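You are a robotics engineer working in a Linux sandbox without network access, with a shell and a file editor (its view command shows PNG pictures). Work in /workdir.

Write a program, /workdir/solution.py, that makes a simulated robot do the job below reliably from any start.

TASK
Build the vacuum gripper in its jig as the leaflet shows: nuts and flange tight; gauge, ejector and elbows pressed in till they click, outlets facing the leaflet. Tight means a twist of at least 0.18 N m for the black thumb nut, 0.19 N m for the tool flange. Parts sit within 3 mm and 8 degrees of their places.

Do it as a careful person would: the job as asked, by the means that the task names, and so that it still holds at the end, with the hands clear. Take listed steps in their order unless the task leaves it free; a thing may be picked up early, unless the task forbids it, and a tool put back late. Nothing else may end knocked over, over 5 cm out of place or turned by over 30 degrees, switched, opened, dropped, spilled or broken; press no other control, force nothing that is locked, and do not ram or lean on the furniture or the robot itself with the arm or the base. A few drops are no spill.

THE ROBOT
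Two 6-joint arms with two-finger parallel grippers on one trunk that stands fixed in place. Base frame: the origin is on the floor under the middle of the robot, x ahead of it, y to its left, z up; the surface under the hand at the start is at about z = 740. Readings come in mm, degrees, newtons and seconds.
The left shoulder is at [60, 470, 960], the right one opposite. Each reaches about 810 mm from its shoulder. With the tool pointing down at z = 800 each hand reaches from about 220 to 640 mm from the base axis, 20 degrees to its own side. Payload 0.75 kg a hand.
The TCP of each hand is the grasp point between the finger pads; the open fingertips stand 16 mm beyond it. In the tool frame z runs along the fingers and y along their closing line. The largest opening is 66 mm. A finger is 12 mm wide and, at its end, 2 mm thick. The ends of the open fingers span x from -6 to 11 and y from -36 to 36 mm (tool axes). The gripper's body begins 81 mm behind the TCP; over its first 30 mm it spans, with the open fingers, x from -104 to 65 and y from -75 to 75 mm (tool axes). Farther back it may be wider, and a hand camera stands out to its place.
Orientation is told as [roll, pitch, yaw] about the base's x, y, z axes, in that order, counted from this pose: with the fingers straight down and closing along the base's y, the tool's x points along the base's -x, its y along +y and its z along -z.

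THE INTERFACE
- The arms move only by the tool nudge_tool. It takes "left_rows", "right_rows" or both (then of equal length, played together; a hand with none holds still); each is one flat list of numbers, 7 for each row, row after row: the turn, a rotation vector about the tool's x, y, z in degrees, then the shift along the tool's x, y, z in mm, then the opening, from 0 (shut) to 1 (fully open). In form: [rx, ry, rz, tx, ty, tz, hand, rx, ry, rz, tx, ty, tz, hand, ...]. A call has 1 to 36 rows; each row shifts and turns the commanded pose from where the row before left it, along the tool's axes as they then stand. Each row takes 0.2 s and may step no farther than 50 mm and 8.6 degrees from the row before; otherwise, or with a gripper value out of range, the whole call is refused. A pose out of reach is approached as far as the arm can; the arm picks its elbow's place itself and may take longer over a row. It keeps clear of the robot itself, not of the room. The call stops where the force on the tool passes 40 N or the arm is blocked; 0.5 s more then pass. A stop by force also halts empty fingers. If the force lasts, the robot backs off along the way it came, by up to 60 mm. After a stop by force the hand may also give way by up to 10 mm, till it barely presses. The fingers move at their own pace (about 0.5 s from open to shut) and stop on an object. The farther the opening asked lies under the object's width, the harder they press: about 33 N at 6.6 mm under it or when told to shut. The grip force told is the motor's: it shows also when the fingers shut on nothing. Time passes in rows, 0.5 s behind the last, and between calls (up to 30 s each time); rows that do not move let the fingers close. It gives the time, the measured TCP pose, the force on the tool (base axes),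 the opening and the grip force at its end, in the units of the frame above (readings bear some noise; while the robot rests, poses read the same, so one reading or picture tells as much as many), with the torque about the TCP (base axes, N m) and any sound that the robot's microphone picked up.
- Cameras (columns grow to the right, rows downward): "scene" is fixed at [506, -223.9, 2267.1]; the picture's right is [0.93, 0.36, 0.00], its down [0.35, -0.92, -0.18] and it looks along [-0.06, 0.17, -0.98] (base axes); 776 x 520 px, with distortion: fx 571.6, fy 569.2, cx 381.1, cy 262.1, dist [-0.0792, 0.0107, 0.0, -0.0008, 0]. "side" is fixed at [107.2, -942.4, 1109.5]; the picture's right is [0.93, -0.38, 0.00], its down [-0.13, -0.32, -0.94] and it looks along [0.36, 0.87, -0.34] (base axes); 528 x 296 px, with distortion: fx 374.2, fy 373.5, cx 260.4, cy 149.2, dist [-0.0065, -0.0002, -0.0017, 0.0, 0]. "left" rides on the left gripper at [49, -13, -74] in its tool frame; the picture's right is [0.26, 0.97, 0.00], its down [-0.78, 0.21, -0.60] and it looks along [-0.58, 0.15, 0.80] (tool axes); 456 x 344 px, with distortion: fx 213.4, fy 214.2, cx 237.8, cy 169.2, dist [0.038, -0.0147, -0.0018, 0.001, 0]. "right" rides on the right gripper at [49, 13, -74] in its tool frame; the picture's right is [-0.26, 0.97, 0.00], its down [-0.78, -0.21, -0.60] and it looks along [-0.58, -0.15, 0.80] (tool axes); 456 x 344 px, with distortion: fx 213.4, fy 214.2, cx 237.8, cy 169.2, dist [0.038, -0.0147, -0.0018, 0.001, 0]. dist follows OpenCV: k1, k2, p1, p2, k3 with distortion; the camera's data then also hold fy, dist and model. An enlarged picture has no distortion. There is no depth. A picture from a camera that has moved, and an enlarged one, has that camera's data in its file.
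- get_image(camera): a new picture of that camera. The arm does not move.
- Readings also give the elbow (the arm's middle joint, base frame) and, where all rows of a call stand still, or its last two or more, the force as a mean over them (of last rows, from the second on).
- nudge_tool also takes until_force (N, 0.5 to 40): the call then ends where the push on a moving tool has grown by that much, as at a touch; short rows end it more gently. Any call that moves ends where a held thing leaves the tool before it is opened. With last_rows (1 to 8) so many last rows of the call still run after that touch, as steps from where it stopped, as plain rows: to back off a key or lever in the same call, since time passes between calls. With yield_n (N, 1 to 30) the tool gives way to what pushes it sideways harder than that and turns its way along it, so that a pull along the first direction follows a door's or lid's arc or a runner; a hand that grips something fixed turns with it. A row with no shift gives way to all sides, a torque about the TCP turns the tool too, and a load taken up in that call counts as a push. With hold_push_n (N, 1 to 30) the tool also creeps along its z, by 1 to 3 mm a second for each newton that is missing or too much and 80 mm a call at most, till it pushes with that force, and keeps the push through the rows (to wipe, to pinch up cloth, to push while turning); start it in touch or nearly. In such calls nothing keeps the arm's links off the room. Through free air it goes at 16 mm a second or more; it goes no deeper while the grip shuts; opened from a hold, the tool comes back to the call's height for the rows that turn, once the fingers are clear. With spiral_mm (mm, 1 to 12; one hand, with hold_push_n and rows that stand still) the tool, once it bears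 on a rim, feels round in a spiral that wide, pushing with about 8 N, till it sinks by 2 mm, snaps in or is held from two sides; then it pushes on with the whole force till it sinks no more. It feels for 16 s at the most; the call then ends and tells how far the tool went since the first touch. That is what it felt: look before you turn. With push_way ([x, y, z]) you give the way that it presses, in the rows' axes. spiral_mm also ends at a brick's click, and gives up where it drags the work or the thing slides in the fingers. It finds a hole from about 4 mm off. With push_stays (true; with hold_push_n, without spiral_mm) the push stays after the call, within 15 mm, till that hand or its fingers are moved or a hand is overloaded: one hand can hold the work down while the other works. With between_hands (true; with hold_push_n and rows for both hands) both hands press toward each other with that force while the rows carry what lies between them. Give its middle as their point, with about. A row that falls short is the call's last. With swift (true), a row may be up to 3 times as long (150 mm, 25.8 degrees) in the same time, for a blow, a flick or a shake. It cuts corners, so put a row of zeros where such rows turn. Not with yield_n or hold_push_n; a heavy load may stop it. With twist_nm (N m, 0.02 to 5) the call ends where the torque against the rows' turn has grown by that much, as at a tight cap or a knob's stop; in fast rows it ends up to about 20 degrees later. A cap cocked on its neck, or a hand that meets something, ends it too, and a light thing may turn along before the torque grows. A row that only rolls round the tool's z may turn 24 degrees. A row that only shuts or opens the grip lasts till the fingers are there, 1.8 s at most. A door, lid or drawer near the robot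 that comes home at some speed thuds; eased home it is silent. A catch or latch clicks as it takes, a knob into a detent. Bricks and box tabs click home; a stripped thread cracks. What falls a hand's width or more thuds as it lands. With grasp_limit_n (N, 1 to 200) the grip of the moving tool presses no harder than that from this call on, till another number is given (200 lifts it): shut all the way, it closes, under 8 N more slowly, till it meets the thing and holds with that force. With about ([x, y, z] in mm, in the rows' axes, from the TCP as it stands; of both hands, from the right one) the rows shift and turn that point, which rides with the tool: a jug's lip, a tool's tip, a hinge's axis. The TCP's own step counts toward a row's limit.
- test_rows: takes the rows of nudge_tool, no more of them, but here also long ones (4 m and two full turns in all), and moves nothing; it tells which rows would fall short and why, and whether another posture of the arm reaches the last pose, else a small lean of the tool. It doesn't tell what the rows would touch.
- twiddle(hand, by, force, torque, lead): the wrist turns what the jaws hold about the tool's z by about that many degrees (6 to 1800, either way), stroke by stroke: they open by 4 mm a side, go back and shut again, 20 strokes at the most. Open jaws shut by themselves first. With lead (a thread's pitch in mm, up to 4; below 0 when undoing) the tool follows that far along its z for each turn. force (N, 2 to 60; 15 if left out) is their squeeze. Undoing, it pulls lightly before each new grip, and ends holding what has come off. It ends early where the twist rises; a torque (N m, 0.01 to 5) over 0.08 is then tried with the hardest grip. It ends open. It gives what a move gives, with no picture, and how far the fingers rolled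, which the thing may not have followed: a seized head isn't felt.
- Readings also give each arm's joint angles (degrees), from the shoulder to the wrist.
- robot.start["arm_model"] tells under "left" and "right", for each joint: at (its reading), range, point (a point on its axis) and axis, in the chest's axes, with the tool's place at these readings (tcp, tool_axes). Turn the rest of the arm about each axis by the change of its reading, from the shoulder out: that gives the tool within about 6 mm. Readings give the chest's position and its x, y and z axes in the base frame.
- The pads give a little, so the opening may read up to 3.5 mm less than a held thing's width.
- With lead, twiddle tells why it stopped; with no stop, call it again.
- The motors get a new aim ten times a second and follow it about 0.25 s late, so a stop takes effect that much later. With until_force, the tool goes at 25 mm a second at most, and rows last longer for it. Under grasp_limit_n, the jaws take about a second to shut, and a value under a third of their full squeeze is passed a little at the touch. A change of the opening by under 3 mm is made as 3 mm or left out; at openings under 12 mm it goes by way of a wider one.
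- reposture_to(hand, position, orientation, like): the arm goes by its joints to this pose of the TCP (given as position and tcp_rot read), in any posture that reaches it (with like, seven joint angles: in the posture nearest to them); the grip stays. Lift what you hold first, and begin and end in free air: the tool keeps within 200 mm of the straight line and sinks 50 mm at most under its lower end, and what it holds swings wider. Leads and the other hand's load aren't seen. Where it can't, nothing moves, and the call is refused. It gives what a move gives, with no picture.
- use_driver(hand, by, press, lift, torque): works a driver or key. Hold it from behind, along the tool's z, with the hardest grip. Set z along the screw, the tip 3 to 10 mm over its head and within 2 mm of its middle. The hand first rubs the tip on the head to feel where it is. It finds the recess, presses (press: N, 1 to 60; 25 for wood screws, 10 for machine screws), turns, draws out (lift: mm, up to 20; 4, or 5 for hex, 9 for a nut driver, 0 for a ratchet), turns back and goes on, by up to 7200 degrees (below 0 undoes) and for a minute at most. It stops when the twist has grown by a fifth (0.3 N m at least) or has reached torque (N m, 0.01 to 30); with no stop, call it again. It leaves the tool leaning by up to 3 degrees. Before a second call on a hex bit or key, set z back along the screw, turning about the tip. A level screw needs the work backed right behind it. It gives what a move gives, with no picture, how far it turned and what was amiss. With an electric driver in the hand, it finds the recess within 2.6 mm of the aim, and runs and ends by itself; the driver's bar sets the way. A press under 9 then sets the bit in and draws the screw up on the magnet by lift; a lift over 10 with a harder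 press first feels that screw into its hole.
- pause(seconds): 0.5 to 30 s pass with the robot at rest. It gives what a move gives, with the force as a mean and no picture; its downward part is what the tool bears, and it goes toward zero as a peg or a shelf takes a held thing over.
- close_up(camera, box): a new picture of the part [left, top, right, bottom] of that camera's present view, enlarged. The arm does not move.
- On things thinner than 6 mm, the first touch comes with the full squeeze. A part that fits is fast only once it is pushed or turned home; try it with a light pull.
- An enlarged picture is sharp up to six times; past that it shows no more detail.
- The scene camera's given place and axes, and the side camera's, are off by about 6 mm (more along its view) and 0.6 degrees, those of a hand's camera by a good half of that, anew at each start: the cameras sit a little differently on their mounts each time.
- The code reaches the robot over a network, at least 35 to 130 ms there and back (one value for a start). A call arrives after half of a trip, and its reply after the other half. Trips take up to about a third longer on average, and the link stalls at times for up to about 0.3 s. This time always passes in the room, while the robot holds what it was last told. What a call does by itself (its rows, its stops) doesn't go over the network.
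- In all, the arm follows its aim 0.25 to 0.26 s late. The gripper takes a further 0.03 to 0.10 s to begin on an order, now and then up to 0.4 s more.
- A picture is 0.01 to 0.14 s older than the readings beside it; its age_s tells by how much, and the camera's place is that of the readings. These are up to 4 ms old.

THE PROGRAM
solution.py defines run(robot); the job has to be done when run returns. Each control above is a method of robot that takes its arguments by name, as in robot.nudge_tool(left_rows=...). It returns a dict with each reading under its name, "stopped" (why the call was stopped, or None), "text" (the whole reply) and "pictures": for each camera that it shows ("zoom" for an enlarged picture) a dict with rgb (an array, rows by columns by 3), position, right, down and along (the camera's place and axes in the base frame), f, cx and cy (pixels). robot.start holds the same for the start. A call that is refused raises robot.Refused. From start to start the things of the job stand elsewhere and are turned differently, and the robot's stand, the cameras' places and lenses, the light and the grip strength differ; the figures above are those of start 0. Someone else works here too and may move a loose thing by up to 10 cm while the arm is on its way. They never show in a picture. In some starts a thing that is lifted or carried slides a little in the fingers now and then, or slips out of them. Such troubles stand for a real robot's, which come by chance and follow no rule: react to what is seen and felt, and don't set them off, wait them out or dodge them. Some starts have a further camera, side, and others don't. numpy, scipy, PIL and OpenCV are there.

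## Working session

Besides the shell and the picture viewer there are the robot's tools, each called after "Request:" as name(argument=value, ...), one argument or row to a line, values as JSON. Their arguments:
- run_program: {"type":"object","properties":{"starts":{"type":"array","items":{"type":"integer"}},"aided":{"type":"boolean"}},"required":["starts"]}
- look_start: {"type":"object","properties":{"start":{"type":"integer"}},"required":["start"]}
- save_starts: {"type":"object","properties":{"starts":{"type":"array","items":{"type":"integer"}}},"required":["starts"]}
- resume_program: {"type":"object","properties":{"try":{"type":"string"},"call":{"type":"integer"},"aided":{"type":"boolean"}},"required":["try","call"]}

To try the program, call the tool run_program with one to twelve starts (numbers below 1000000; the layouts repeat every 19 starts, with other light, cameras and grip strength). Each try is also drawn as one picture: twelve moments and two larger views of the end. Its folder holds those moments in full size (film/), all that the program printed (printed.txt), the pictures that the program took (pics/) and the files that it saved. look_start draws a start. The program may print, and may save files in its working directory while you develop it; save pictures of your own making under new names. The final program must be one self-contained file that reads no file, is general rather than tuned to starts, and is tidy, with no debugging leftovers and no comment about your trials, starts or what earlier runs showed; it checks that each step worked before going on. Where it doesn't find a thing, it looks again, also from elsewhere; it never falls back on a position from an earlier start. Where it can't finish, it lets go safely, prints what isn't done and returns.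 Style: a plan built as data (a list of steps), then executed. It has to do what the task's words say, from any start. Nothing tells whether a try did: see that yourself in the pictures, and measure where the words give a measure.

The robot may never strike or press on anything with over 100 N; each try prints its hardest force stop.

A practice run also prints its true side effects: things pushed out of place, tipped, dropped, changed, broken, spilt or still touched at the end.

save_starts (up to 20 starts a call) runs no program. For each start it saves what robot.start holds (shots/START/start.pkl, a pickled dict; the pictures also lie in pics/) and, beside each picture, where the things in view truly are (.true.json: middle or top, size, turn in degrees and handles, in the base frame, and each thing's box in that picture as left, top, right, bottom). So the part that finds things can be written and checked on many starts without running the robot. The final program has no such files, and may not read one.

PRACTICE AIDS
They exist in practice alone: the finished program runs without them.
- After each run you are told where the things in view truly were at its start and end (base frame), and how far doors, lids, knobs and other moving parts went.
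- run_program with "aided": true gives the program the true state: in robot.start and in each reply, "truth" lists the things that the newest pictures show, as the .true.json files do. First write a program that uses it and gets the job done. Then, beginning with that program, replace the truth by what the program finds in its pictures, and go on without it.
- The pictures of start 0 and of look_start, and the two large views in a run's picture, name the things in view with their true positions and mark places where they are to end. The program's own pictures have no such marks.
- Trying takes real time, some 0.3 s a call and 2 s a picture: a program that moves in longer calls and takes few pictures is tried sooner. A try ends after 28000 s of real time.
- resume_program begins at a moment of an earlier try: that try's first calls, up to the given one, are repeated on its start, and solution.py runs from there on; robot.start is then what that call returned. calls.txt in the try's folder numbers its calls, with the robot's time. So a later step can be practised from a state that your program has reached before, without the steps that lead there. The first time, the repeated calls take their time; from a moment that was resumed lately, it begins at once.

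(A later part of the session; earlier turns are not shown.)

```bash
cd /workdir; cat src/i_builder.py
```

```text
# ---------------------------------------------------------------------------- handling the parts

PROBES = [(0.0, 0.0)] * 2 + [radius * turn('z', angle)[:2, 0] for radius, angles in
                             ((1.6, (0, 180, 90, 270)), (2.6, (45, 225, 135, 315))) for angle in angles]


class Builder(Router):
    """Carries out the steps of the plan."""

    def __init__(self, robot):
        super().__init__(robot)
        self.attempt = self.awaited = None

    def opening_for(self, hands, grasp, part):
        """The widest opening for a grasp that keeps the fingers clear of everything else."""
        gaps = {spare: clearance(*Arm.balls(hands, grasp.opening(spare)), self.besides(part), 8.0) for spare in (14, 10, 7)}
        return grasp.opening(max(gaps, key=lambda spare: min(gaps[spare], spare / 2)))

    def reach_for(self, part, hop, search):
        """Measures a part from over it and shuts the fingers on it."""
        arm, grasp, part.T = hop.arm, hop.grasp, hop.start
        goal = part.T @ grasp.hand
        self.use(arm)
        self.attempt = arm, goal
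        opening = self.opening_for(approach(goal, 45), grasp, part)
        arm.travel(arm.joints_for(goal @ shift(z=-HOVER)), self.things, opening)
        self.measure(arm, part, search)
        goal = part.T @ grasp.hand
        depth = carry(part.T, part.shape.corners)[:, 2].max() - carry(goal, TIP)[2]
        over = shift(z=np.clip(depth + 4, 8, 22)) @ goal
        arm.move(arm.straight(over))
        arm.settle(over, across=1.0, along=3)
        arm.lower(goal, TIP, 3.0)
        arm.settle(goal, across=1.3, along=2.0, angle=2.0, tries=3)
        if norm(arm.miss(goal, TIP)[:3]) > 5:
            raise Trouble(f'the fingers did not get round the {part.kind}')
        arm.grip(0)
        held = inverse(arm.hand) @ part.T
        arm.load = part.at(shift(y=-(held @ grasp.hand)[1, 3]) @ held)
        self.things.remove(part)

    def let_go(self, arm, grasp, T):
        """Opens the fingers and backs off from the held part, which is left at T."""
        part, arm.load = arm.load.at(T), None
        self.things.append(part)
        arm.relax()
        arm.grip(self.opening_for(approach(arm.hand, 15), grasp, part))
        arm.move(arm.straight(arm.hand @ shift(z=-HOVER)))
        return part

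    def bring(self, arm, grasp, goal, height):
        """Carries the held part to that height over its goal and measures it again in the fingers."""
        self.attempt = arm, goal @ inverse(arm.load.T)
        arm.travel(arm.joints_for(shift(z=height + 14) @ goal @ inverse(arm.load.T)), self.things)
        self.inspect(arm, grasp)
        over = shift(z=height) @ goal @ inverse(arm.load.T)
        arm.move(arm.straight(over))
        arm.settle(over, arm.load.T[:3, 3], across=1.2, along=3)

    def set_down(self, arm, grasp, place):
        arm.lower(shift(z=-5) @ place @ inverse(arm.load.T), arm.load.T[:3, 3], 2.0, 5.0)
        self.let_go(arm, grasp, place)

    def insert(self, arm, grasp, place):
        """Lowers the held part till it sits loosely in its place. Where it catches, it eases off and tries round about."""
        kind, seat = arm.load.kind, SEATS[arm.load.kind]
        self.awaited = arm.load.at(shift(z=-seat.fall) @ place)
        left, beyond, misses = seat.entry - seat.loose - seat.fall, 0.0 if seat.fall else 3.0, 0
        left = min(left, (arm.hand @ arm.load.T - place)[2, 3])
        while misses < len(PROBES):
            if misses < 2:
                seen = self.locate(arm, place)
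            hand, point = shift(*PROBES[misses]) @ seen @ inverse(arm.load.T), arm.load.T[:3, 3]
            arm.settle(shift(z=left + 4) @ hand, point, across=0.7, along=2.5)
            reached = arm.lower(shift(z=-beyond) @ hand, point, 1.5 if seat.entry < 20 else 2.5) - beyond
            if reached < 3:
                self.awaited = self.let_go(arm, grasp, self.awaited.T)
                self.confirm(arm, self.awaited)
                self.awaited = None
                return
            left, misses = (reached, 1) if reached < left - 5 else (left, misses + 1)
            arm.relax()
            arm.move(arm.straight(shift(z=6) @ arm.hand, 6))
            self.inspect(arm, grasp)
        arm.move(arm.straight(shift(z=seat.entry - left) @ arm.hand, 6))
        raise Trouble(f'the {kind} does not go in')

    def transfer(self, part, hop):
        """Takes a part one hop further. One that has already entered its place is only led further in."""
        arm, seat = hop.arm, SEATS[part.kind]
        self.reach_for(part, hop, 16)
        inserting = hop.last or on_the_bar(hop.end)
        if not (inserting and coincide(part.kind, hop.end, hop.start, seat.entry)):
            arm.move(arm.straight(shift(z=40) @ arm.hand))
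            self.inspect(arm, hop.grasp)
            self.bring(arm, hop.grasp, hop.end, seat.entry - seat.loose - seat.fall + 9 if inserting else 10)
        (self.insert if inserting else self.set_down)(arm, hop.grasp, hop.end)

    def pull(self, bar, hop):
        """Slides the bar along the bench by one end."""
        arm = hop.arm
        self.reach_for(bar, hop, 16)
        way = hop.end @ inverse(hop.start)
        arm.move(arm.straight(shift(z=4) @ arm.hand))
        arm.move(arm.straight(way @ arm.hand))
        self.set_down(arm, hop.grasp, way @ bar.T)

    def move_aside(self, part):
        """Takes a part to a free place from which it gets to its own; tells whether that could be done."""
        step = [step for step in PLACINGS if step.kind == part.kind][-1]
        hops = self.route([part], step, aside=True)[2]
        if hops:
            self.transfer(part, hops[0])
        return bool(hops)

    def put_away(self, arm):
        """Sets the held part down on a free place of the bench, by touch."""
        step = [step for step in PLACINGS if step.kind == arm.load.kind][-1]
        held = Grasp(inverse(arm.load.T), arm.width + 1.4)
        arm.move(arm.straight(shift(z=30) @ arm.hand))
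        place = cheapest_place(self.relays(arm.load.at(arm.hand @ arm.load.T), step, self.things, [held]), self.arms.index(arm))
        if place is None:
            place = shift(z=-arm.hand[2, 3]) @ arm.hand @ arm.load.T
        else:
            arm.travel(arm.joints_for(shift(z=30) @ place @ held.hand), self.things)
        self.set_down(arm, held, place)

    def free_hands(self):
        for arm in self.arms:
            if arm.opening == 0:
                arm.relax()
                if arm.load and arm.width > 3:
                    self.put_away(arm)
                else:
                    arm.load = None
                    arm.grip(min(arm.width + 12, OPEN))

    def look_for(self, part):
        """Looks from close by whether a part has got into the work after all; if so, it is kept as it is seen."""
        self.things = self.besides(part)
        hop = self.hold_for(part)
        self.use(hop.arm)
        hop.arm.travel(hop.arm.joints_for(hop.start @ hop.grasp.hand @ shift(z=-HOVER)), self.things, OPEN)
        seen = self.examine(hop.arm, part, np.arange(0, SEATS[part.kind].entry, 6))
        if seen is not None:
            self.things.append(part.at(seen))

    def recover(self):
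        """Frees the hands and finds out anew where things are."""
        attempt, awaited, self.attempt, self.awaited = self.attempt, self.awaited, None, None
        if attempt:
            attempt[0].mishaps.append(attempt[1])
        self.free_hands()
        if awaited:
            self.look_for(awaited)
        self.survey()

    # ------------------------------------------------------------------------ the actions of the plan

    def look_round(self, _):
        self.survey()
        for arm in self.arms:
            self.calibrate(arm)

    def stand_back(self, _):
        self.free_hands()
        self.use(None)

    def make_room(self, _):
        """Moves away the parts that lie on the jig or would be hard to take once the work stands in it."""
        for part in self.loose():
            step = [step for step in PLACINGS if step.kind == part.kind][-1]
            gap = gap_between(part, [self.jig], 90.0)
            if part.kind in ('plunger', 'bar') or gap >= 90:
                continue
            if gap < 2 or self.route([part], step, self.bench_at(step, part))[0] > self.route([part], step, aside=True)[0] + 0.5:
                self.move_aside(part)

    def place(self, step):
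        home = shift(z=SEATS[step.kind].loose) @ self.goal(step)
        for _ in range(10):
            parts = self.loose(step.kind)
            for part in parts:
                if coincide(step.kind, home, part.T):
                    part.T, self.placed[step] = home, part
                    return
            parts = parts or self.search(step.kind)
            cost, part, hops = self.route(parts, step)
            sliding, pulls = self.slide(part, step) if step.kind == 'bar' and cost > HOP_COST else (np.inf, [])
            if sliding < cost:
                self.pull(part, pulls[0])
            elif not hops:
                wanted = parts + (self.lanes() if step.kind == 'bar' else [])
                neighbours = [other for other in self.loose() if other not in parts and gap_between(other, wanted, 60.0) < 60]
                neighbours.sort(key=lambda other: gap_between(other, wanted, 60.0))
                if not any(self.move_aside(other) for other in neighbours if other.kind != 'bar'):
                    raise Trouble(f'no hand can take the {step.kind} to its place')
            else:
                self.transfer(part, hops[0])
        raise Trouble(f'the {step.kind} was handed on too often')

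    def press(self, step):
        key = Step('place', step.kind, step.y)
        part, goal = self.placed[key], self.goal(step)
        hop = self.hold_for(part)
        arm, grasp = hop.arm, hop.grasp
        self.reach_for(part, hop, 5)
        try:
            self.inspect(arm, grasp)
            held, point = arm.hand @ arm.load.T, arm.load.T[:3, 3]
            facing = pose((hop.start if is_round(part) else goal)[:3, :3], held[:3, 3])
            arm.settle(facing @ inverse(arm.load.T), point, across=1.5, along=3, angle=1.5, tries=3)
            clicked = arm.press(point)
        finally:
            self.placed[key] = self.let_go(arm, grasp, goal)
        if not clicked:
            raise Trouble(f'the {step.kind} did not click')
        self.confirm(arm, self.placed[key])

    def stroke(self, arm, grasp, part):
        """The yaws, from first to last, of the longest clockwise stroke that an arm can give a part in a grasp."""
        yaws = np.arange(-360, 361, 5.0)
        hands = shift(*part.T[:3, 3]) @ turn('z', yaws) @ grasp.hand
        postures = arm.joints_for(shift(z=8) @ hands)
        good = (strain(postures) < 1.0) & (strain(arm.joints_for(shift(z=-10) @ hands)) < 1.0)
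        things = [thing for thing in self.things if norm(thing.T[:2, 3] - part.T[:2, 3]) > 10 and thing.kind != 'bar']
        for k in np.flatnonzero(good):
            good[k] = arm.room(hands[k:k + 1], grasp.opening(12), things, limit=5.0) > 2
        best, first = (0, 0), 0
        for k in range(len(yaws)):
            if not good[k]:
                first = k + 1
            elif k and abs(postures[k] - postures[k - 1]).max() > 25:
                first = k
            best = max(best, (k - first, first))
        return yaws[best[1] + best[0]], yaws[best[1]]

    def tighten(self, step):
        part, options = self.placed[Step('place', step.kind, step.y)], []
        for arm, grasp in itertools.product(self.arms, GRASPS[step.kind]):
            lean = 180 - tilt(grasp.hand)
            first, last = self.stroke(arm, grasp, part) if lean < 46 else (0, 0)
            for yaw in sorted(np.arange(last, first, 10), key=lambda yaw: abs(yaw - (first + last) / 2)):
                hover = shift(*part.T[:3, 3]) @ turn('z', yaw) @ grasp.hand @ shift(z=-HOVER)
                if strain(arm.joints_for(hover)) < 2 and first - last >= 30:
                    options.append((min(first - last, 200) - 2 * lean + 40 * (lean < 1), arm, grasp, hover, (first, last)))
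                    break
        if not options:
            raise Trouble(f'no hand can turn the {step.kind}')
        _, arm, grasp, hover, yaws = max(options, key=lambda option: option[0])
        self.use(arm)
        arm.travel(arm.joints_for(hover), self.things, grasp.opening(12))
        seat = self.locate(arm, self.goal(step))
        screwing = Screwing(arm, grasp, seat, part.T[2, 3] - self.goal(step)[2, 3], PITCH[step.kind])
        try:
            screwing.run(*yaws)
        finally:
            part.T = shift(z=screwing.rise) @ self.goal(step)
        arm.travel(arm.joints_for(hover), self.things)
        part.T = self.goal(step)
        if min(screwing.rise, self.confirm(arm, part)) > 2.5:
            raise Trouble(f'the {step.kind} is not home')


class Screwing:
    """Turns a part, which stands rise over its seat, home and tight, stroke by stroke."""

    def __init__(self, arm, grasp, seat, rise, pitch):
        self.arm, self.grasp, self.seat, self.rise, self.pitch = arm, grasp, seat, rise, pitch
        self.centre = carry(inverse(grasp.hand), [0, 0, carry(grasp.hand, TIP)[2]])

    def hand_at(self, yaw, lift=0.0):
        return shift(*self.seat[:3, 3] + (self.rise + lift) * UP) @ turn('z', yaw) @ self.grasp.hand

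    def yaw(self, near):
        return near + wrap(heading((self.arm.hand @ inverse(self.grasp.hand))[:, 0]) - near)

    def twist(self):
        axis = self.arm.hand[:3, 2]
        return axis @ self.arm.moment / axis[2]

    def swing(self, start, end, lift=0.0, **options):
        """Turns the hand about the part's axis: by its last joint alone if it is upright. Tells whether it was stopped."""
        arm, upright = self.arm, self.grasp.hand[2, 2] < -0.999
        shares = np.linspace(0, 1, int(abs(end - start) / (7.5 if upright else 5.0)) + 2)[1:]
        if upright:
            return arm.follow([arm.q + [0, 0, 0, 0, 0, (start - end) * share] for share in shares], **options)
        hands = [self.hand_at(start + (end - start) * share, lift * min(4 * share, 1)) for share in shares]
        return arm.follow(list(arm.joints_for(np.array(hands))), **options)

    def run(self, first, last):
        arm, opening, turned = self.arm, self.grasp.opening(12), 0.0
        yaw = self.yaw((first + last) / 2)
        arm.move(arm.straight(self.hand_at(yaw, 12)))
        arm.settle(self.hand_at(yaw, 9), self.centre, across=1.5, along=3)
        limit = 360 * self.rise / self.pitch + 900
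        while turned < limit:
            self.swing(yaw, first, 5)
            arm.excess = np.zeros(6)
            arm.lower(self.hand_at(first, 0.5), self.centre, 3.0)
            arm.settle(self.hand_at(first), self.centre, across=1.0, along=1.7, angle=2.0)
            arm.grip(0)
            if abs(arm.width + 1.4 - self.grasp.width) > 4.5:
                raise Trouble('the fingers missed what they were to turn')
            yaw = start = self.yaw(first)
            while yaw > last + 6:
                stopped = self.swing(yaw, last, twist_nm=0.12)
                yaw = self.yaw((yaw + last) / 2)
                for _ in range(8 if stopped else 0):
                    self.swing(yaw, yaw - 3)
                    yaw = self.yaw(yaw)
                    if self.twist() > 0.4:
                        arm.grip(opening)
                        return arm.move(arm.straight(arm.hand @ shift(z=-30)))
            turned += start - yaw
            self.rise = max(self.rise - (start - yaw) * self.pitch / 360, 0)
            arm.grip(opening)
        raise Trouble('it does not get tight')
```

```bash
cd /workdir; cat src/a_frames.py src/e_arm.py
```

```text
"""Builds the vacuum gripper of the leaflet in its jig.

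The scene camera maps the bench. Each arm is then calibrated against the jig with its hand
camera, and every part is measured again before it is gripped, in the fingers and in its place.
Lengths are in mm and angles in degrees. The world frame is the base frame raised to the bench top.
"""
import itertools
from dataclasses import dataclass, field
from functools import lru_cache

import cv2
import numpy as np
from scipy.optimize import least_squares
from scipy.spatial import ConvexHull
from scipy.spatial.transform import Rotation

BENCH = np.array([0.0, 0.0, 740.0])
UP = np.array([0.0, 0.0, 1.0])


class Trouble(Exception):
    """A step did not go as planned and may be tried again."""


# ---------------------------------------------------------------------------- poses

def pose(rotation=np.eye(3), position=(0, 0, 0)):
    T = np.eye(4)
    T[:3, :3], T[:3, 3] = rotation, position
    return T


def shift(x=0.0, y=0.0, z=0.0):
    return pose(position=(x, y, z))


def turn(axis, degrees):
    """The turn about one axis; an array of angles gives a stack of poses."""
    angle = np.radians(degrees)
    i, j = {'x': (1, 2), 'y': (2, 0), 'z': (0, 1)}[axis]
    T = np.tile(np.eye(4), np.shape(angle) + (1, 1))
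    T[..., i, i] = T[..., j, j] = np.cos(angle)
    T[..., j, i], T[..., i, j] = np.sin(angle), -np.sin(angle)
    return T


inverse = np.linalg.inv


def carry(T, points):
    return np.asarray(points, float) @ T[:3, :3].T + T[:3, 3]


def from_twist(twist):
    """The pose for a shift and a rotation vector."""
    return pose(cv2.Rodrigues(np.radians(twist[3:]))[0], twist[:3])


def to_twist(T):
    return np.r_[T[:3, 3], Rotation.from_matrix(T[:3, :3]).as_rotvec(degrees=True)]


def between(A, B, share):
    return A @ from_twist(share * to_twist(inverse(A) @ B))


def heading(vector):
    return np.degrees(np.arctan2(vector[1], vector[0]))


def wrap(degrees, period=360.0):
    return (degrees + period / 2) % period - period / 2


def tilt(T):
    return np.degrees(np.arccos(np.clip(T[2, 2], -1, 1)))


def norm(vectors):
    return np.linalg.norm(vectors, axis=-1)


def unit(vectors):
    return vectors / (norm(vectors)[..., None] + 1e-9)


DOWN = turn('y', 180)

# ---------------------------------------------------------------------------- the arms

UPPER_ARM, FOREARM, TOOL = 305.8, 300.0, 200.0
JOINT_RANGE = np.array([[-100, -60, 17, -115, 14, -165], [100, 80, 150, 115, 121, 165]])
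PLAY = np.array([0.28, 0.8, 0.25, 0.08, 0.05, 0.2])
SAG = np.array([0.0, 0.5, 0.3, 0.0, 0.3, 0.0])
STIFFNESS = np.array([43.0, 265.0, 227.0, 10.4, 37.0, 10.4])  # N m for each radian
OPEN = 66.0


def forward(q):
    """The tool's pose from the shoulder; q may be a stack of joint angles."""
    q = np.moveaxis(q, -1, 0)
    return (turn('z', q[0]) @ turn('y', q[1]) @ shift(z=UPPER_ARM) @ turn('y', q[2]) @ shift(z=FOREARM)
            @ turn('z', q[3]) @ turn('y', q[4]) @ turn('z', q[5]) @ shift(z=TOOL))


def backward(T):
    """The joint angles for a pose from the shoulder. Out of reach, the elbow angle is negative."""
    x, y, z = np.moveaxis(T[..., :3, 3] - TOOL * T[..., :3, 2], -1, 0)
    cosine = (x * x + y * y + z * z - UPPER_ARM ** 2 - FOREARM ** 2) / (2 * UPPER_ARM * FOREARM)
    elbow = np.arccos(np.clip(cosine, -1, 1))
    shoulder = np.arctan2(np.hypot(x, y), z) - np.arctan2(FOREARM * np.sin(elbow), UPPER_ARM + FOREARM * np.cos(elbow))
    swing, shoulder, elbow = np.degrees([np.arctan2(y, x), shoulder, elbow])
    M = turn('y', -shoulder - elbow) @ turn('z', -swing) @ T
    wrist = np.degrees([np.arctan2(M[..., 1, 2], M[..., 0, 2]), np.arccos(np.clip(M[..., 2, 2], -1, 1)),
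                        np.arctan2(M[..., 2, 1], -M[..., 2, 0])])
    return np.stack([swing, shoulder, np.where(cosine > 1, -90.0, elbow), *wrist], -1)


def strain(q):
    """Zero for an easy posture, growing toward the joints' limits and infinite beyond them."""
    room = np.minimum(q - JOINT_RANGE[0], JOINT_RANGE[1] - q)
    cost = (np.clip(1 - room / np.array([15, 5, 28, 40, 18, 30]), 0, 1) ** 2).sum(-1)
    return np.where(room.min(-1) < 0, np.inf, cost)


class Arm:
    """One arm. Its joints have offsets, found by calibration, and play, taken up by leading the command."""

    def __init__(self, robot, side):
        self.robot, self.side, self.sign = robot, side, 1 if side == 'left' else -1
        self.shoulder = np.add(robot.start['arm_model'][side]['point'][1], robot.start['chest position']) - BENCH
        self.read(robot.start)
        self.lens = View.of(robot.start['pictures'][side])
        self.errors, self.sightings = np.zeros(17), []
        self.told_mount = inverse(self.hand) @ self.lens.T
        self.bench_colour = np.array(BEIGE)
        self.lead, self.excess, self.opening = np.zeros(6), np.zeros(6), OPEN
        self.load, self.mishaps = None, []

    def read(self, reply):
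        self.reply = reply
        rotation = Rotation.from_euler('xyz', reply[f'{self.side}_tcp_rot'], degrees=True).as_matrix()
        self.q = backward(pose(rotation, reply[f'{self.side}_position'] - BENCH - self.shoulder) @ DOWN)
        self.width, self.force, self.moment = (reply[f'{self.side}_{name}'] for name in ('width', 'force', 'moment'))
        self.clicked = any('snap' in line or 'click' in line for line in reply['text'].splitlines() if 'heard' in line)

    def place_of(self, q, errors=None):
        """Where the hand truly is at these joint readings."""
        errors = self.errors if errors is None else errors
        return shift(*self.shoulder + errors[6:9]) @ forward(q + errors[:6] + self.droop(q, errors))

    def joints_for(self, T):
        q = backward(shift(*-self.shoulder - self.errors[6:9]) @ T) - self.errors[:6]
        return q - self.droop(q, self.errors)

    @staticmethod
    def droop(q, errors):
        """The bend of shoulder and elbow under the arm's own weight."""
        upper, fore = np.sin(np.radians(q[..., 1])), np.sin(np.radians(q[..., 1] + q[..., 2]))
        return np.stack([0 * upper, errors[15] * (upper + 0.6 * fore), errors[16] * fore, *[0 * upper] * 3], -1)

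    @property
    def hand(self):
        return self.place_of(self.q)

    @property
    def mount(self):
        return self.told_mount @ from_twist(self.errors[9:15])

    # ------------------------------------------------------------------------ moving

    @staticmethod
    def rows_for(commands, opening):
        """The rows between these commanded joint angles; a step that is too long for one row is split."""
        poses, rows = forward(np.array(commands) - SAG), []
        for step in inverse(poses[:-1]) @ poses[1:]:
            twist = to_twist(step)
            count = int(max(norm(twist[:3]) / 49.0, norm(twist[3:]) / 8.5)) + 1
            for k in range(count):
                part = to_twist(inverse(from_twist(twist * k / count)) @ from_twist(twist * (k + 1) / count))
                rows += [*part[3:], *part[:3], np.clip(opening / OPEN, 0, 1)]
        return [float(value) for value in rows]

    def send(self, commands, **options):
        self.read(self.robot.nudge_tool(**{f'{self.side}_rows': self.rows_for(commands, self.opening)}, **options))
        self.lead = commands[-1] - self.q

    def follow(self, path, opening=None, **options):
        """Plays a list of joint readings, one to a row; tells whether it was stopped.

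        What the joints fall short of, beyond their play, adds up in excess.
        """
        self.opening = self.opening if opening is None else opening
        for first in range(0, len(path), 32):
            before, at, lead, way = self.q, self.q, self.lead, np.zeros(6)
            commands = [at + lead]
            for q in path[first:first + 32]:
                moving = abs(q - at) > 0.03
                way = np.where(moving, np.sign(q - at), way)
                lead = np.where(moving, way * np.maximum(way * lead, 0.7 * PLAY), lead)
                at = np.where(moving, q, at)
                commands.append(q + lead)
            self.send(commands, **options)
            went = (way != 0) & (abs(self.q - before) > 0.15)
            lead = np.where(went, way * PLAY, np.clip(self.lead, -2 * PLAY, 2 * PLAY))
            self.lead, self.excess = lead, self.excess + self.lead - lead
            if self.reply['stopped']:
                self.excess = np.zeros(6)
                return True
        return False

    def move(self, path, opening=None):
        """Follows a path through free air."""
        stopped = self.follow(path, opening)
        self.excess = np.zeros(6)
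        if stopped:
            raise Trouble('the hand met something')

    def relax(self):
        """Takes back the push that has built up against something."""
        self.send(np.linspace(self.q + self.lead + self.excess, self.q, 4))
        self.lead, self.excess = np.zeros(6), np.zeros(6)

    def grip(self, opening):
        self.follow([self.q], opening)

    def spaced(self, start, goal, pace=32.0):
        """Rows for a move by the joints."""
        trail = forward(np.linspace(start, goal, 9))
        steps = np.array([to_twist(step) for step in inverse(trail[:-1]) @ trail[1:]])
        count = 8 * max(norm(steps[:, :3]).max() / pace, norm(steps[:, 3:]).max() / 5.5)
        return list(np.linspace(start, goal, int(count) + 2)[1:])

    def straight(self, goal, pace=12.0, start=None):
        """Rows for a straight move of the hand."""
        start = self.hand if start is None else start
        step = to_twist(inverse(start) @ goal)
        count = int(max(norm(step[:3]) / pace, norm(step[3:]) / 5.0)) + 1
        path = self.joints_for(np.array([between(start, goal, (k + 1) / count) for k in range(count)]))
        if path[:, 2].min() < 4:
            raise Trouble('out of reach')
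        return list(path)

    def miss(self, goal, point):
        hand = self.hand
        return np.r_[carry(goal, point) - carry(hand, point), to_twist(goal @ inverse(hand))[3:]]

    def slopes(self, point):
        """How a point of the hand shifts, and the hand turns, for each degree of each joint."""
        return np.array([self.miss(T, point) for T in self.place_of(self.q + 0.1 * np.eye(6))]).T / 0.1

    def correction(self, goal, point, weights):
        """Joint readings that bring a point of the hand to its goal, sparing joints that would have to reverse."""
        slopes, wanted = self.slopes(point) * weights[:, None], self.miss(goal, point) * weights
        damping = np.full(6, 0.02)
        for _ in range(3):
            change = np.linalg.solve(slopes.T @ slopes + np.diag(damping), slopes.T @ wanted)
            slack = np.maximum(0.7 * PLAY - np.sign(change) * self.lead, 0)
            damping = np.maximum(damping, 0.05 * slack / (abs(change) + 0.02) * (slopes ** 2).sum(0) * (slack > abs(change)))
        return self.q + change

    def settle(self, goal, point=TIP, across=0.8, along=1.5, angle=1.2, tries=5):
        """Corrects until the point is within these bounds of its goal; tells whether it got there."""
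        weights = 1 / np.array([across, across, along, angle, angle, angle])
        for attempt in range(tries + 1):
            miss = self.miss(goal, point) * weights
            if max(norm(miss[:2]), abs(miss[2]), norm(miss[3:])) < 1:
                return True
            if attempt < tries:
                self.follow(self.spaced(self.q, self.q + 0.8 * (self.correction(goal, point, weights) - self.q), 12.0))
        return False

    def lower(self, goal, point, pace=1.5, patience=6.0):
        """Lowers a point of the hand step by step, steering it over its goal, till it is there or sinks no more.

        Gives the height that is left.
        """
        weights, idle = 1 / np.array([0.5, 0.5, 1.0, 1.5, 1.5, 1.5]), 0.0
        height = lowest = -self.miss(goal, point)[2]
        while height > 0.4 and idle < (3 if self.force[2] > 9 else patience if self.force[2] > 5.5 else 3 * patience):
            step = min(pace, height + 0.5)
            aim = shift(z=height - step) @ between(shift(z=-height) @ self.hand, goal, 0.7)
            if self.follow(self.spaced(self.q, self.correction(aim, point, weights), 12.0)):
                break
            height = -self.miss(goal, point)[2]
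            lowest, idle = (height, 0.0) if height < lowest - 0.7 else (lowest, idle + step)
        return height

    def press(self, point, most=31.0, step=2.0):
        """Pushes a point of the hand straight down, harder and harder; tells whether something clicked."""
        start, weights = self.hand, 1 / np.array([0.5, 0.5, 1.0, 1.5, 1.5, 1.5])
        self.lead, self.excess = self.lead + self.excess, np.zeros(6)
        for _ in range(int(1.6 * most / step)):
            slopes, miss = self.slopes(point), self.miss(start, point) * [1, 1, 0, 1, 1, 1]
            harder = -np.degrees(np.degrees(slopes[2]) * step / 1000 / STIFFNESS)
            back = np.linalg.lstsq(slopes * weights[:, None], miss * weights, rcond=1e-3)[0]
            self.send([self.q + self.lead, self.q + self.lead + harder + back])
            if self.reply['stopped']:
                self.lead = np.zeros(6)
            if self.clicked or self.reply['stopped'] or self.force[2] > most or norm(miss[:2]) > 5:
                break
        clicked = self.clicked
        self.relax()
        return clicked or self.clicked

    # ------------------------------------------------------------------------ keeping clear

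    @staticmethod
    def balls(hands, width, load=None):
        balls = gripper_balls(round(width))
        if load is not None:
            points = carry(load.T, load.shape.skin)
            balls = np.vstack([balls, np.c_[points, np.ones(len(points))]])
        centres = np.concatenate([carry(T, balls[:, :3]) for T in hands])
        return centres, np.tile(balls[:, 3], len(hands))

    def room(self, hands, width, things, load=None, limit=60.0):
        centres, radii = self.balls(hands, width, load)
        return clearance(centres, radii, things, min(limit, (centres[:, 2] - radii).min()))

    def body_room(self, postures, width):
        """The gap to the robot's body: the true one or the one that its controller reckons with, whichever is less."""
        hands = np.concatenate([shift(*-self.errors[6:9]) @ self.place_of(postures), self.place_of(postures - SAG, np.zeros(17))])
        hands = hands[hands[:, 0, 3] < 400]
        return clearance(*self.balls(hands, width), [BODY], 30.0) if len(hands) else 30.0

    def raised(self, q, height, radius=590.0):
        """The posture with hand and load that high at least and the wrist drawn in to that distance at most."""
        T = self.place_of(q)
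        T[2, 3] += max(0.0, height - self.balls([T], OPEN, self.load)[0][:, 2].min())
        wrist = T[:3, 3] - TOOL * T[:3, 2] - self.shoulder
        span = np.sqrt(max(radius ** 2 - wrist[2] ** 2, 1e4))
        T[:2, 3] -= wrist[:2] * max(0.0, 1 - span / norm(wrist[:2]))
        return self.joints_for(T).clip(*JOINT_RANGE)

    def travel(self, goal, things, opening=None):
        """Goes to a posture through free air, by the lowest way that keeps well clear."""
        if strain(goal) == np.inf:
            raise Trouble('out of reach')
        width, ends = max(self.width, opening or 0), np.array([self.q, goal])
        ends_room, ends_body = self.room(self.place_of(ends), width, things, self.load, 25.0), self.body_room(ends, width)
        routes = [[self.raised(self.q, *way), self.raised(goal, *way), goal]
                  for way in ((110, 590), (160, 590), (210, 580), (160, 480), (240, 480), (280, 420))]
        if norm(self.place_of(goal)[:3, 3] - self.hand[:3, 3]) < 90:
            routes.insert(0, [goal])
        options = []
        for route in routes:
            legs = [(a, b) for a, b in zip([self.q] + route, route) if abs(a - b).max() > 0.05] or [(goal, goal)]
            trail = np.array([q for a, b in legs for q in self.spaced(a, b, 14.0)])
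            hands = self.place_of(trail)
            apart = np.minimum(norm(hands[:, :3, 3] - self.hand[:3, 3]), norm(hands[:, :3, 3] - hands[-1, :3, 3]))
            needs = np.minimum(ends_room - 4 + 0.25 * apart, 30.0).round(-1).clip(ends_room - 4)
            rooms = {need: self.room(hands[needs == need], width, things, self.load) for need in set(needs)}
            off_body = self.body_room(trail, width) - min(ends_body, 20.0) + 2
            if min(rooms.values()) > min(ends_room - 10, 10) and off_body > -8:
                options.append((min(off_body, *(room - need for need, room in rooms.items())), legs))
                if options[-1][0] >= 0:
                    break
        if not options:
            raise Trouble('no clear way')
        legs = max(options, key=lambda option: option[0])[1]
        self.move([q for a, b in legs for q in self.spaced(a, b)], opening)

    def tucked(self, swing):
        return self.joints_for(shift(*self.shoulder[:2]) @ turn('z', swing) @ shift(360, 0, 280) @ DOWN)

    def park(self):
        """Swings the arm out to its side, clear of the other arm and of the scene camera's view."""
        if self.sign * self.q[0] < 80:
            way = [self.q, self.raised(self.q, 170), self.tucked(self.q[0]), self.tucked(88 * self.sign)]
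            self.move([q for a, b in zip(way, way[1:]) for q in self.spaced(a, b, 38.0)])

    def wake(self):
        if self.sign * self.q[0] > 40:
            self.move(self.spaced(self.q, self.tucked(10 * self.sign), 42.0))

    # ------------------------------------------------------------------------ seeing

    def look(self, things, points=None):
        """A picture of the hand camera, enlarged round the points if any, placed by the calibration."""
        if points is None:
            picture = self.robot.get_image(camera=self.side)['pictures'][self.side]
        else:
            self.lens.T = self.hand @ self.mount
            pixels, size = self.lens.project(points).reshape(-1, 2), self.lens.size
            half = np.clip((np.ptp(pixels, axis=0) / size).max() * 0.55 + 0.03, 0.17, 0.5) * size
            middle = np.clip((pixels.min(0) + pixels.max(0)) / 2, half, size - half)
            window = [float(value) for value in (*(middle - half), *(middle + half))]
            picture = self.robot.close_up(camera=self.side, box=window)['pictures']['zoom']
        view = View.of(picture)
        view.T, view.q, view.width = self.hand @ self.mount, self.q, self.width
        pixels = np.stack(np.meshgrid(*(np.linspace(5, n - 5, 30) for n in view.size)), -1).reshape(-1, 2)
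        spots = view.on_plane(pixels)
        bare = cast(view.eye, view.rays(pixels), things)[2] < 0
        bare &= (abs(spots[:, 0] - 520) < 270) & (abs(spots[:, 1]) < 620)
        if bare.sum() > 25:
            colours = view.sample(pixels[bare], view.rgb)
            self.bench_colour = np.median(colours[colours.sum(1) >= np.percentile(colours.sum(1), 35)], 0)
        view.balance(self.bench_colour)
        return view

    # ------------------------------------------------------------------------ calibrating

    def viewpoints(self, jig, things, count):
        """Postures, as different as can be, from which the hand camera sees much of the jig."""
        random = np.random.default_rng(0).uniform(-1, 1, (6, 1500))
        aims = jig.T[:3, 3] + [-70, 110 * self.sign, 200] + random[:3].T * [130, 230, 45]
        hands = turn('z', 95 * random[3] - 40 * self.sign) @ turn('y', 28 * random[4]) @ turn('x', 25 * random[5]) @ DOWN
        hands[:, :3, 3] = aims
        marks = carry(jig.T, [(0, y, 20) for y in range(-180, 181, 30)])
        choices = []
        for hand, q in zip(hands, self.joints_for(hands)):
            self.lens.T = hand @ self.mount
            pixels = self.lens.project(marks)
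            seen = self.lens.holds(pixels, 25) & (pixels[:, 1] < 110 + 1.4 * np.maximum(70 - abs(pixels[:, 0] - 240), 0))
            if seen.sum() >= 6 and strain(q) < 0.7 and hand[0, 3] > 270 and self.room([hand], OPEN, things, limit=70) >= 60:
                choices.append((seen.sum() * self.lens.scale(marks[seen].mean(0)), q))
        if len(choices) < count:
            raise Trouble('no view of the jig')
        pool = np.array([q for _, q in sorted(choices, key=lambda item: -item[0])])
        chosen = [pool[0]]
        while len(chosen) < count:
            apart = norm((pool[:, None] - chosen) / [12, 20, 25, 25, 25, 60]).min(1)
            chosen.append(pool[apart.argmax()])
        ordered = [chosen.pop(0)]
        while chosen:
            ordered.append(chosen.pop(int(norm(np.array(chosen) - ordered[-1]).argmin())))
        return ordered

    def sight(self, view, jig, things):
        """Adds the camera's pose as the jig shows it, and fits the arm's errors to all such sightings."""
        unsure = len(self.sightings) < 3
        view.T = self.place_of(view.q) @ self.mount
        others = things + [fingers(self.place_of(view.q), view.width)]
        fits = []
        for roll in (0, -3, 3, -6, 6) if unsure else (0,):
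            guess = jig.at(view.T @ turn('z', roll) @ inverse(view.T) @ jig.T)
            fit = track([view], guess, others, (15, 15, 15, 5, 5, 3), view.T, search=60 if unsure else 25, reach=7)
            fits.append(track([view], jig.at(fit.T), others, (9, 9, 9, 3, 3, 3), view.T, reach=3))
        fit = max(fits, key=lambda fit: fit.share * fit.count)
        if fit.share > 0.55 and fit.count > 60:
            self.learn(view.q, jig.T @ inverse(fit.T) @ view.T, fit, 0.3, 0.05)
        return fit

    def sight_fingers(self, views):
        """Adds the camera's place on the hand as the fingertips show it."""
        hand, width = self.hand, views[0].width
        for view in views:
            view.T = hand @ self.mount
        fit = track(views, fingers(hand, width, 0, 1), [fingers(hand, width, 1)], (3, 3, 3, 0.4, 0.4, 0.4), views[0].T, reach=4)
        if fit.share > 0.5:
            self.learn(None, inverse(fit.T) @ views[0].T, fit, 0.15, 0.1)
        return fit

    def learn(self, q, seen, fit, blur, turn_blur):
        """Fits the arm's errors to all sightings: joint offsets, shoulder place, camera mount and droop."""
        covariance = inverse(fit.information + 1e-4 * np.eye(6)) + np.diag([blur] * 3 + [turn_blur] * 3) ** 2
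        self.sightings.append((q, seen, np.linalg.cholesky(inverse(covariance)).T))
        usual = np.array([2.5] * 6 + [12, 12, 6] + [4, 4, 6, 0.45, 0.45, 0.45] + [0.4, 0.4])

        def misfit(errors):
            mount = self.told_mount @ from_twist(errors[9:15])
            return np.concatenate([root @ to_twist(inverse(mount if q is None else self.place_of(q, errors) @ mount) @ seen)
                                   for q, seen, root in self.sightings] + [errors / usual])

        result = least_squares(misfit, self.errors, loss='soft_l1', f_scale=2.0, x_scale=usual)
        self.errors, self.residuals = result.x, result.fun[:-len(usual)].reshape(-1, 6)
```

```bash
cd /workdir; cat src/g_cell.py src/h_routes.py src/j_run.py
```

```text
# ---------------------------------------------------------------------------- the plan

@dataclass(frozen=True)
class Step:
    """What to do with which kind of part, and where along the jig."""
    action: str
    kind: str = ''
    y: float = 0.0

    def __str__(self):
        return f'{self.action} the {self.kind} at {self.y:+.0f} mm' if self.kind else self.action.replace('_', ' ')


@dataclass(frozen=True)
class Seat:
    """The height of a part's place, how far over that the part enters it and sits loosely, and how far it is let fall."""
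    height: float
    entry: float
    loose: float = 0.0
    fall: float = 0.0


SEATS = {'plunger': Seat(8, 27), 'spring': Seat(36, 69, 0, 15), 'bar': Seat(68, 37), 'nut': Seat(88, 17, 9),
         'flange': Seat(76, 12, 5), 'gauge': Seat(76, 12, 1), 'ejector': Seat(76, 12, 1), 'elbow': Seat(76, 12, 1)}
PITCH = {'nut': 1.5, 'flange': 1.25}
INNER_FIRST = (-45, 45, -135, 135)
PLAN = [
    Step('look_round'), Step('make_room'),
    *(Step('place', 'plunger', y) for y in INNER_FIRST),
    *(Step('place', 'spring', y) for y in INNER_FIRST),
    Step('place', 'bar'),
    *(Step(action, 'nut', y) for y in INNER_FIRST for action in ('place', 'tighten')),
    Step('place', 'flange'), Step('tighten', 'flange'),
    *(Step(action, kind, y) for kind, y in (('gauge', 90), ('ejector', -90), ('elbow', 177), ('elbow', -177))
      for action in ('place', 'press')),
    Step('stand_back'),
]
PLACINGS = [step for step in PLAN if step.action == 'place']


# ---------------------------------------------------------------------------- knowing the bench

def coincide(kind, A, B, height=4.5):
    """Whether two poses of a part are the same, as far as the cameras can tell."""
    off = to_twist(inverse(A) @ B)
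    return norm(off[:2]) < 4 and abs(off[2]) < height and norm(np.r_[off[3:5], wrap(off[5], 360 / FOLDS[kind])]) < 9


class Cell:
    """The two arms and what is known about the things on the bench."""

    def __init__(self, robot):
        self.robot = robot
        self.arms = [Arm(robot, 'left'), Arm(robot, 'right')]
        self.jig, self.bench, self.near_edge = None, None, AREA[0][0]
        self.things, self.placed = [], {}

    def besides(self, *things):
        return [thing for thing in self.things if thing not in things]

    def loose(self, *kinds):
        return [thing for thing in self.besides(*self.placed.values()) if thing.kind in (kinds or COUNTS)]

    def goal(self, step):
        return self.jig.T @ shift(0, step.y, SEATS[step.kind].height)

    def foreseen(self, steps):
        """The parts of these steps, in their places."""
        return [self.placed.get(step) or Thing(step.kind, SHAPES[step.kind], self.goal(step)) for step in steps]

    def use(self, arm):
        """Gets this arm ready and the others out of the way."""
        for other in self.arms:
            if other is not arm:
                other.park()
        if arm:
            arm.wake()

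    def in_the_work(self, part):
        """Whether a part stands in a nest, on a rod or in a port."""
        x, y, z = carry(inverse(self.jig.T), part.T[:3, 3])
        over_place = any(step.kind == part.kind and np.hypot(x, y - step.y) < 8 for step in PLACINGS)
        return on_the_bar(part.T) or (over_place and z > 6 and tilt(part.T) < 15)

    def survey(self):
        """Maps the bench with the scene camera."""
        self.use(None)
        view = scan(self.robot)
        survey = Survey(view)
        self.jig = self.jig or find_large(view, 'jig', (-3, 0, 3), [])[0]
        kept = [*self.placed.values(), *filter(self.in_the_work, self.loose())]
        for thing in (self.jig, *kept):
            survey.accept(thing, 7)
        holder = find_large(view, 'holder', range(-12, 13, 4), survey.things)[0]
        survey.accept(holder, 7)
        wanted = {kind: count - sum(part.kind == kind for part in kept) for kind, count in COUNTS.items()}
        if wanted.pop('bar'):
            survey.accept(find_bar(view, survey.things)[0], 7)
        survey.accept(survey.find_leaflet(), 15)
        self.things, self.bench = survey.things, survey.bench
        self.near_edge = AREA[0][1] - 2 * GRAIN * (np.flatnonzero(self.bench.any(1))[-1] + 3)
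        for part in survey.find_parts(wanted):
            self.bed(part, view)

    def bed(self, part, view):
        """Corrects the pose of a part that lies on the jig or the holder, wholly or in part."""
        plates = [thing for thing in self.things if thing.kind in ('jig', 'holder')]
        for _ in range(2 if gap_between(part, plates, 1.0) < -0.5 else 0):
            part.T = bedded(part, plates)
            part.T = track([view], part, self.besides(part), (2, 2, 0.01, 2, 2, 5)).T

    def search(self, kind):
        """Looks for a part that the scene camera misses with the hand cameras, from several places."""
        for arm, swing in itertools.product(self.arms, (-60, -35, -10, 20)):
            self.use(arm)
            arm.travel(arm.tucked(swing * arm.sign), self.things, OPEN)
            whole = arm.look(self.scenery(arm), [(x, y, 0) for x in AREA[0] for y in AREA[1]])
            view = stitch([blanked(whole, [fingers(arm.hand, arm.width)])])
            survey = Survey(view, self.bench)
            for thing in self.things:
                survey.accept(thing, 9)
            for part in survey.find_parts({kind: 1}):
                self.things.append(part)
                self.bed(part, view)
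                return [part]
        raise Trouble(f'no {kind} was found')

    def calibrate(self, arm):
        self.use(arm)
        views = []
        for q in arm.viewpoints(self.jig, self.things, 10):
            arm.travel(q, self.things, OPEN)
            views.append(arm.look(self.scenery(arm)))
            arm.sight(views[-1], self.jig, self.besides(self.jig))
        arm.sight_fingers(views)

    def scenery(self, arm, *without):
        held = [arm.load.at(arm.hand @ arm.load.T)] if arm.load else []
        return [*self.besides(*without), *held, fingers(arm.hand, arm.width)]

    def measure(self, arm, part, search):
        """Measures a part at rest with the hand camera. It may be propped up on something."""
        margins = np.array([-search, search])[:, None, None] * [1, 1, 0]
        view, others = arm.look(self.scenery(arm), carry(part.T, part.shape.corners) + margins), self.scenery(arm, part)
        yaw, tip = 0.01 if is_round(part) else 8, 0.4 if tilt(part.T) < 3 else 3
        fit = track([view], part, others, (search / 2, search / 2, 0.7, tip, tip, yaw), search=search)
        if fit.share < 0.75:
            propped = track([view], part.at(fit.T), others, (5, 5, 4, 10, 10, yaw), reach=4)
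            fit = propped if propped.share > fit.share + 0.12 else fit
        if fit.share < 0.45:
            self.things.remove(part)
            raise Trouble(f'the {part.kind} is not where it was')
        part.T = fit.T

    def inspect(self, arm, grasp):
        """Measures the part in the fingers."""
        if abs(arm.width + 1.4 - grasp.width) > 4.5:
            raise Trouble(f'the {arm.load.kind} is not held as planned')
        part = arm.load.at(arm.hand @ arm.load.T)
        view = arm.look(self.scenery(arm), carry(part.T, part.shape.corners))
        others, frame = [*self.things, fingers(arm.hand, arm.width)], arm.hand @ shift(*TIP)
        usual = 1.2, 0.5, 1.0, 3.0 if part.kind == 'bar' else 1.0, 1.5, 1.0
        fit = track([view], part, others, usual, frame)
        if fit.share < 0.75:
            slid = track([view], part, others, (5, 0.7, 5, 3, 10, 3), frame, search=10, reach=4)
            slid = track([view], part.at(slid.T), others, usual, frame)
            fit = slid if slid.share > fit.share + 0.1 else fit
        if fit.share < 0.4:
            raise Trouble(f'the {part.kind} has moved in the fingers')
        arm.load.T = inverse(arm.hand) @ fit.T

    def locate(self, arm, goal):
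        """A place in the jig or on the bar as this arm sees it from here, which takes out what its calibration left."""
        placed = list(self.placed.values())
        hosts = placed[8:] if len(placed) > 8 else [self.jig, *placed[:4]]
        work = Thing('work', Shape(*(solid.moved(thing.T) for thing in hosts for solid in thing.shape.solids)), np.eye(4))
        view = arm.look(self.scenery(arm))
        fit = track([view], work, self.scenery(arm, *hosts), (2.5, 2.5, 1.5, 0.5, 0.5, 0.5), shift(*goal[:3, 3]), reach=4)
        return fit.T @ goal if fit.share > 0.45 else goal

    def examine(self, arm, part, heights=(0,)):
        """The pose of a part that is thought to be in the work, maybe by these heights higher; None if it is not there."""
        goal = self.locate(arm, part.T)
        guesses = [part.at(shift(z=height) @ goal) for height in heights]
        view = arm.look(self.scenery(arm), np.vstack([carry(guess.T, part.shape.corners) for guess in guesses]))
        others, spread = self.scenery(arm, part), (1, 1, 3, 1.5, 1.5, 0.01 if is_round(part) else 5)
        fits = [track([view], guess, others, spread, guess.T, reach=3) for guess in guesses]
        fit = max(fits, key=lambda fit: fit.share * (1.15 if fit is fits[0] else 1))
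        return part.T @ inverse(goal) @ fit.T if fit.share > 0.45 else None

    def confirm(self, arm, part):
        """Looks whether a part sits where it is thought to; gives how far it is over that."""
        seen = self.examine(arm, part)
        if seen is None or not coincide(part.kind, part.T, seen):
            raise Trouble(f'the {part.kind} does not sit in its place')
        return seen[2, 3] - part.T[2, 3]
# ---------------------------------------------------------------------------- finding ways for the parts

class Router(Cell):
    """Plans how each part gets to its place."""

    def bench_at(self, step, part):
        """The things, besides the part, that will stand on the bench when its step comes."""
        index = PLACINGS.index(step)
        gone = {earlier.kind for earlier in PLACINGS[:index]} - {step.kind}
        return [thing for thing in self.besides(part, *self.placed.values()) if thing.kind not in gone] + self.foreseen(PLACINGS[:index])

    def lanes(self):
        """The bar, as long as it is loose, slid along its length to either side."""
        return [bar.at(bar.T @ shift(y=y)) for bar in self.loose('bar') for y in (-380, 380)]

    def relays(self, part, step, things, grasps=None):
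        """The places where a part can be set down for a new grip."""
        kind, shape = part.kind, part.shape
        usual = RESTS[kind][:2 if kind in ('ejector', 'elbow') else 1]
        upended = all(abs(part.T[2, :3] @ rest[2, :3] - 1) > 0.15 for rest in usual)
        rests = [(rest, 1.0 if kind in ('flange', 'gauge') else 0.0) for rest in usual]
        rests += [(RESTS[kind][1], 2.0)] if upended and kind in ('nut', 'flange', 'gauge') else []
        if grasps:
            hanging = pose(part.T[:3, :3])
            rests.append((shift(z=-carry(hanging, shape.corners)[:, 2].min()) @ hanging, 4.0))
        obstacles = things + self.foreseen(other for other in PLACINGS if other not in self.placed)
        obstacles += [] if kind == 'bar' else self.lanes()
        reach = np.array([20.0 if kind == 'bar' else norm(carry(usual[0], shape.corners)[:, :2]).max()])
        spots = [np.array([x, y, 0.0]) for x in range(230, 620, 32) for y in range(-450, 451, 45) if x > self.near_edge + 55]
        gaps = [clearance(spot[None] + 6 * UP, reach, obstacles, 70.0) for spot in spots]
        places = [(shift(*spot) @ turn('z', yaw) @ rest, cost + (1 - gap / 70) ** 2 + norm(spot - self.jig.T[:3, 3]) / 2000)
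                  for spot, gap in zip(spots, gaps) if gap > 14 for rest, cost in rests
                  for yaw in range(0, 360 // FOLDS[kind] if rest[2, 2] > 0.9 else 360, 30)]
        if kind == 'bar':
            places = [(T, cost) for T, cost in places
                      if gap_between(part.at(T), things, 16) > 15 and carry(T, shape.corners)[:, 0].min() > self.near_edge]
        if kind in ('ejector', 'elbow'):
            ports = [self.goal(later) @ shift(z=SEATS[kind].loose) @ turn('z', yaw)
                     for later in PLACINGS[PLACINGS.index(step):] for yaw in range(0, 360, 20)]
            places += [(T, 1.0) for T in ports if gap_between(part.at(T), [thing for thing in things if thing.kind != 'bar'], 7) > 6]
        return Stations(kind, [T for T, _ in places], self.arms, things, 45.0, [cost for _, cost in places], grasps) if places else None

    def route(self, parts, step, around=None, aside=False):
        """The cheapest way for one of these parts to the step's place: its cost, the part and the hops."""
        seat, starts, options = SEATS[step.kind], [], []
        for part in parts:
            start = Stations(part.kind, [part.T], self.arms, self.besides(part) if around is None else around)
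            goal = Stations(part.kind, [shift(z=seat.loose + seat.fall) @ self.goal(step)], self.arms, self.bench_at(step, part),
                            seat.entry + 25 - seat.loose - seat.fall)
            starts.append((part, start, goal))
            hops, cost = find_route(start, goal, aside=aside)
            options.append((cost, part, hops))
        if min(cost for cost, _, _ in options) > HOP_COST + 0.3:
            for part, start, goal in starts:
                relays = self.relays(part, step, list({*self.besides(part), *self.bench_at(step, part)}))
                hops, cost = find_route(start, goal, relays, aside)
                options.append((cost, part, hops))
        return min(options, key=lambda option: option[0])

    def hold_for(self, part):
        """The best way to take hold of a part where it is."""
        holds = Stations(part.kind, [part.T], self.arms, self.besides(part))
        hops = find_route(holds, holds)[0]
        if not hops:
            raise Trouble(f'no hand can get at the {part.kind}')
        return hops[0]

    def slide(self, bar, step):
        """The cheapest way for the bar that begins with pulls along its length: its cost and these pulls."""
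        others, ends = self.besides(bar), []
        for way in (-50, 50):
            along = (bar.at(bar.T @ shift(y=way * k)) for k in range(1, 9))
            ends += itertools.takewhile(lambda end: gap_between(end, others, 10) > 4 and abs(end.T[1, 3]) < 500, along)
        if not ends:
            return np.inf, []
        onward = [self.route([end], step, others)[0] + norm(end.middle - bar.middle) / 400 for end in ends]
        start, relays, goal = (Stations('bar', [end.T for end in places], self.arms, others, 20.0, costs, END_GRASPS)
                               for places, costs in (([bar], 0.0), (ends, 0.0), (ends, onward)))
        hops, cost = find_route(start, goal, relays)
        return cost + HOP_COST, hops

# ---------------------------------------------------------------------------- the job

TRIES = 5


def perform(builder, step):
    """Carries out a step; after trouble it frees the hands, looks again and tries anew. Tells whether it got done."""
    for attempt in range(TRIES):
        try:
            if attempt:
                builder.recover()
            getattr(builder, step.action)(step)
            return True
        except (Trouble, builder.robot.Refused) as trouble:
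            print(f'{step}: {trouble}')
    return False


def work(builder, steps):
    for index, step in enumerate(steps):
        if not perform(builder, step):
            print('Not done:', '; '.join(str(step) for step in steps[index:] if step.kind))
            perform(builder, Step('stand_back'))
            return
    print('The vacuum gripper is built.')


def run(robot):
    work(Builder(robot), PLAN)
```

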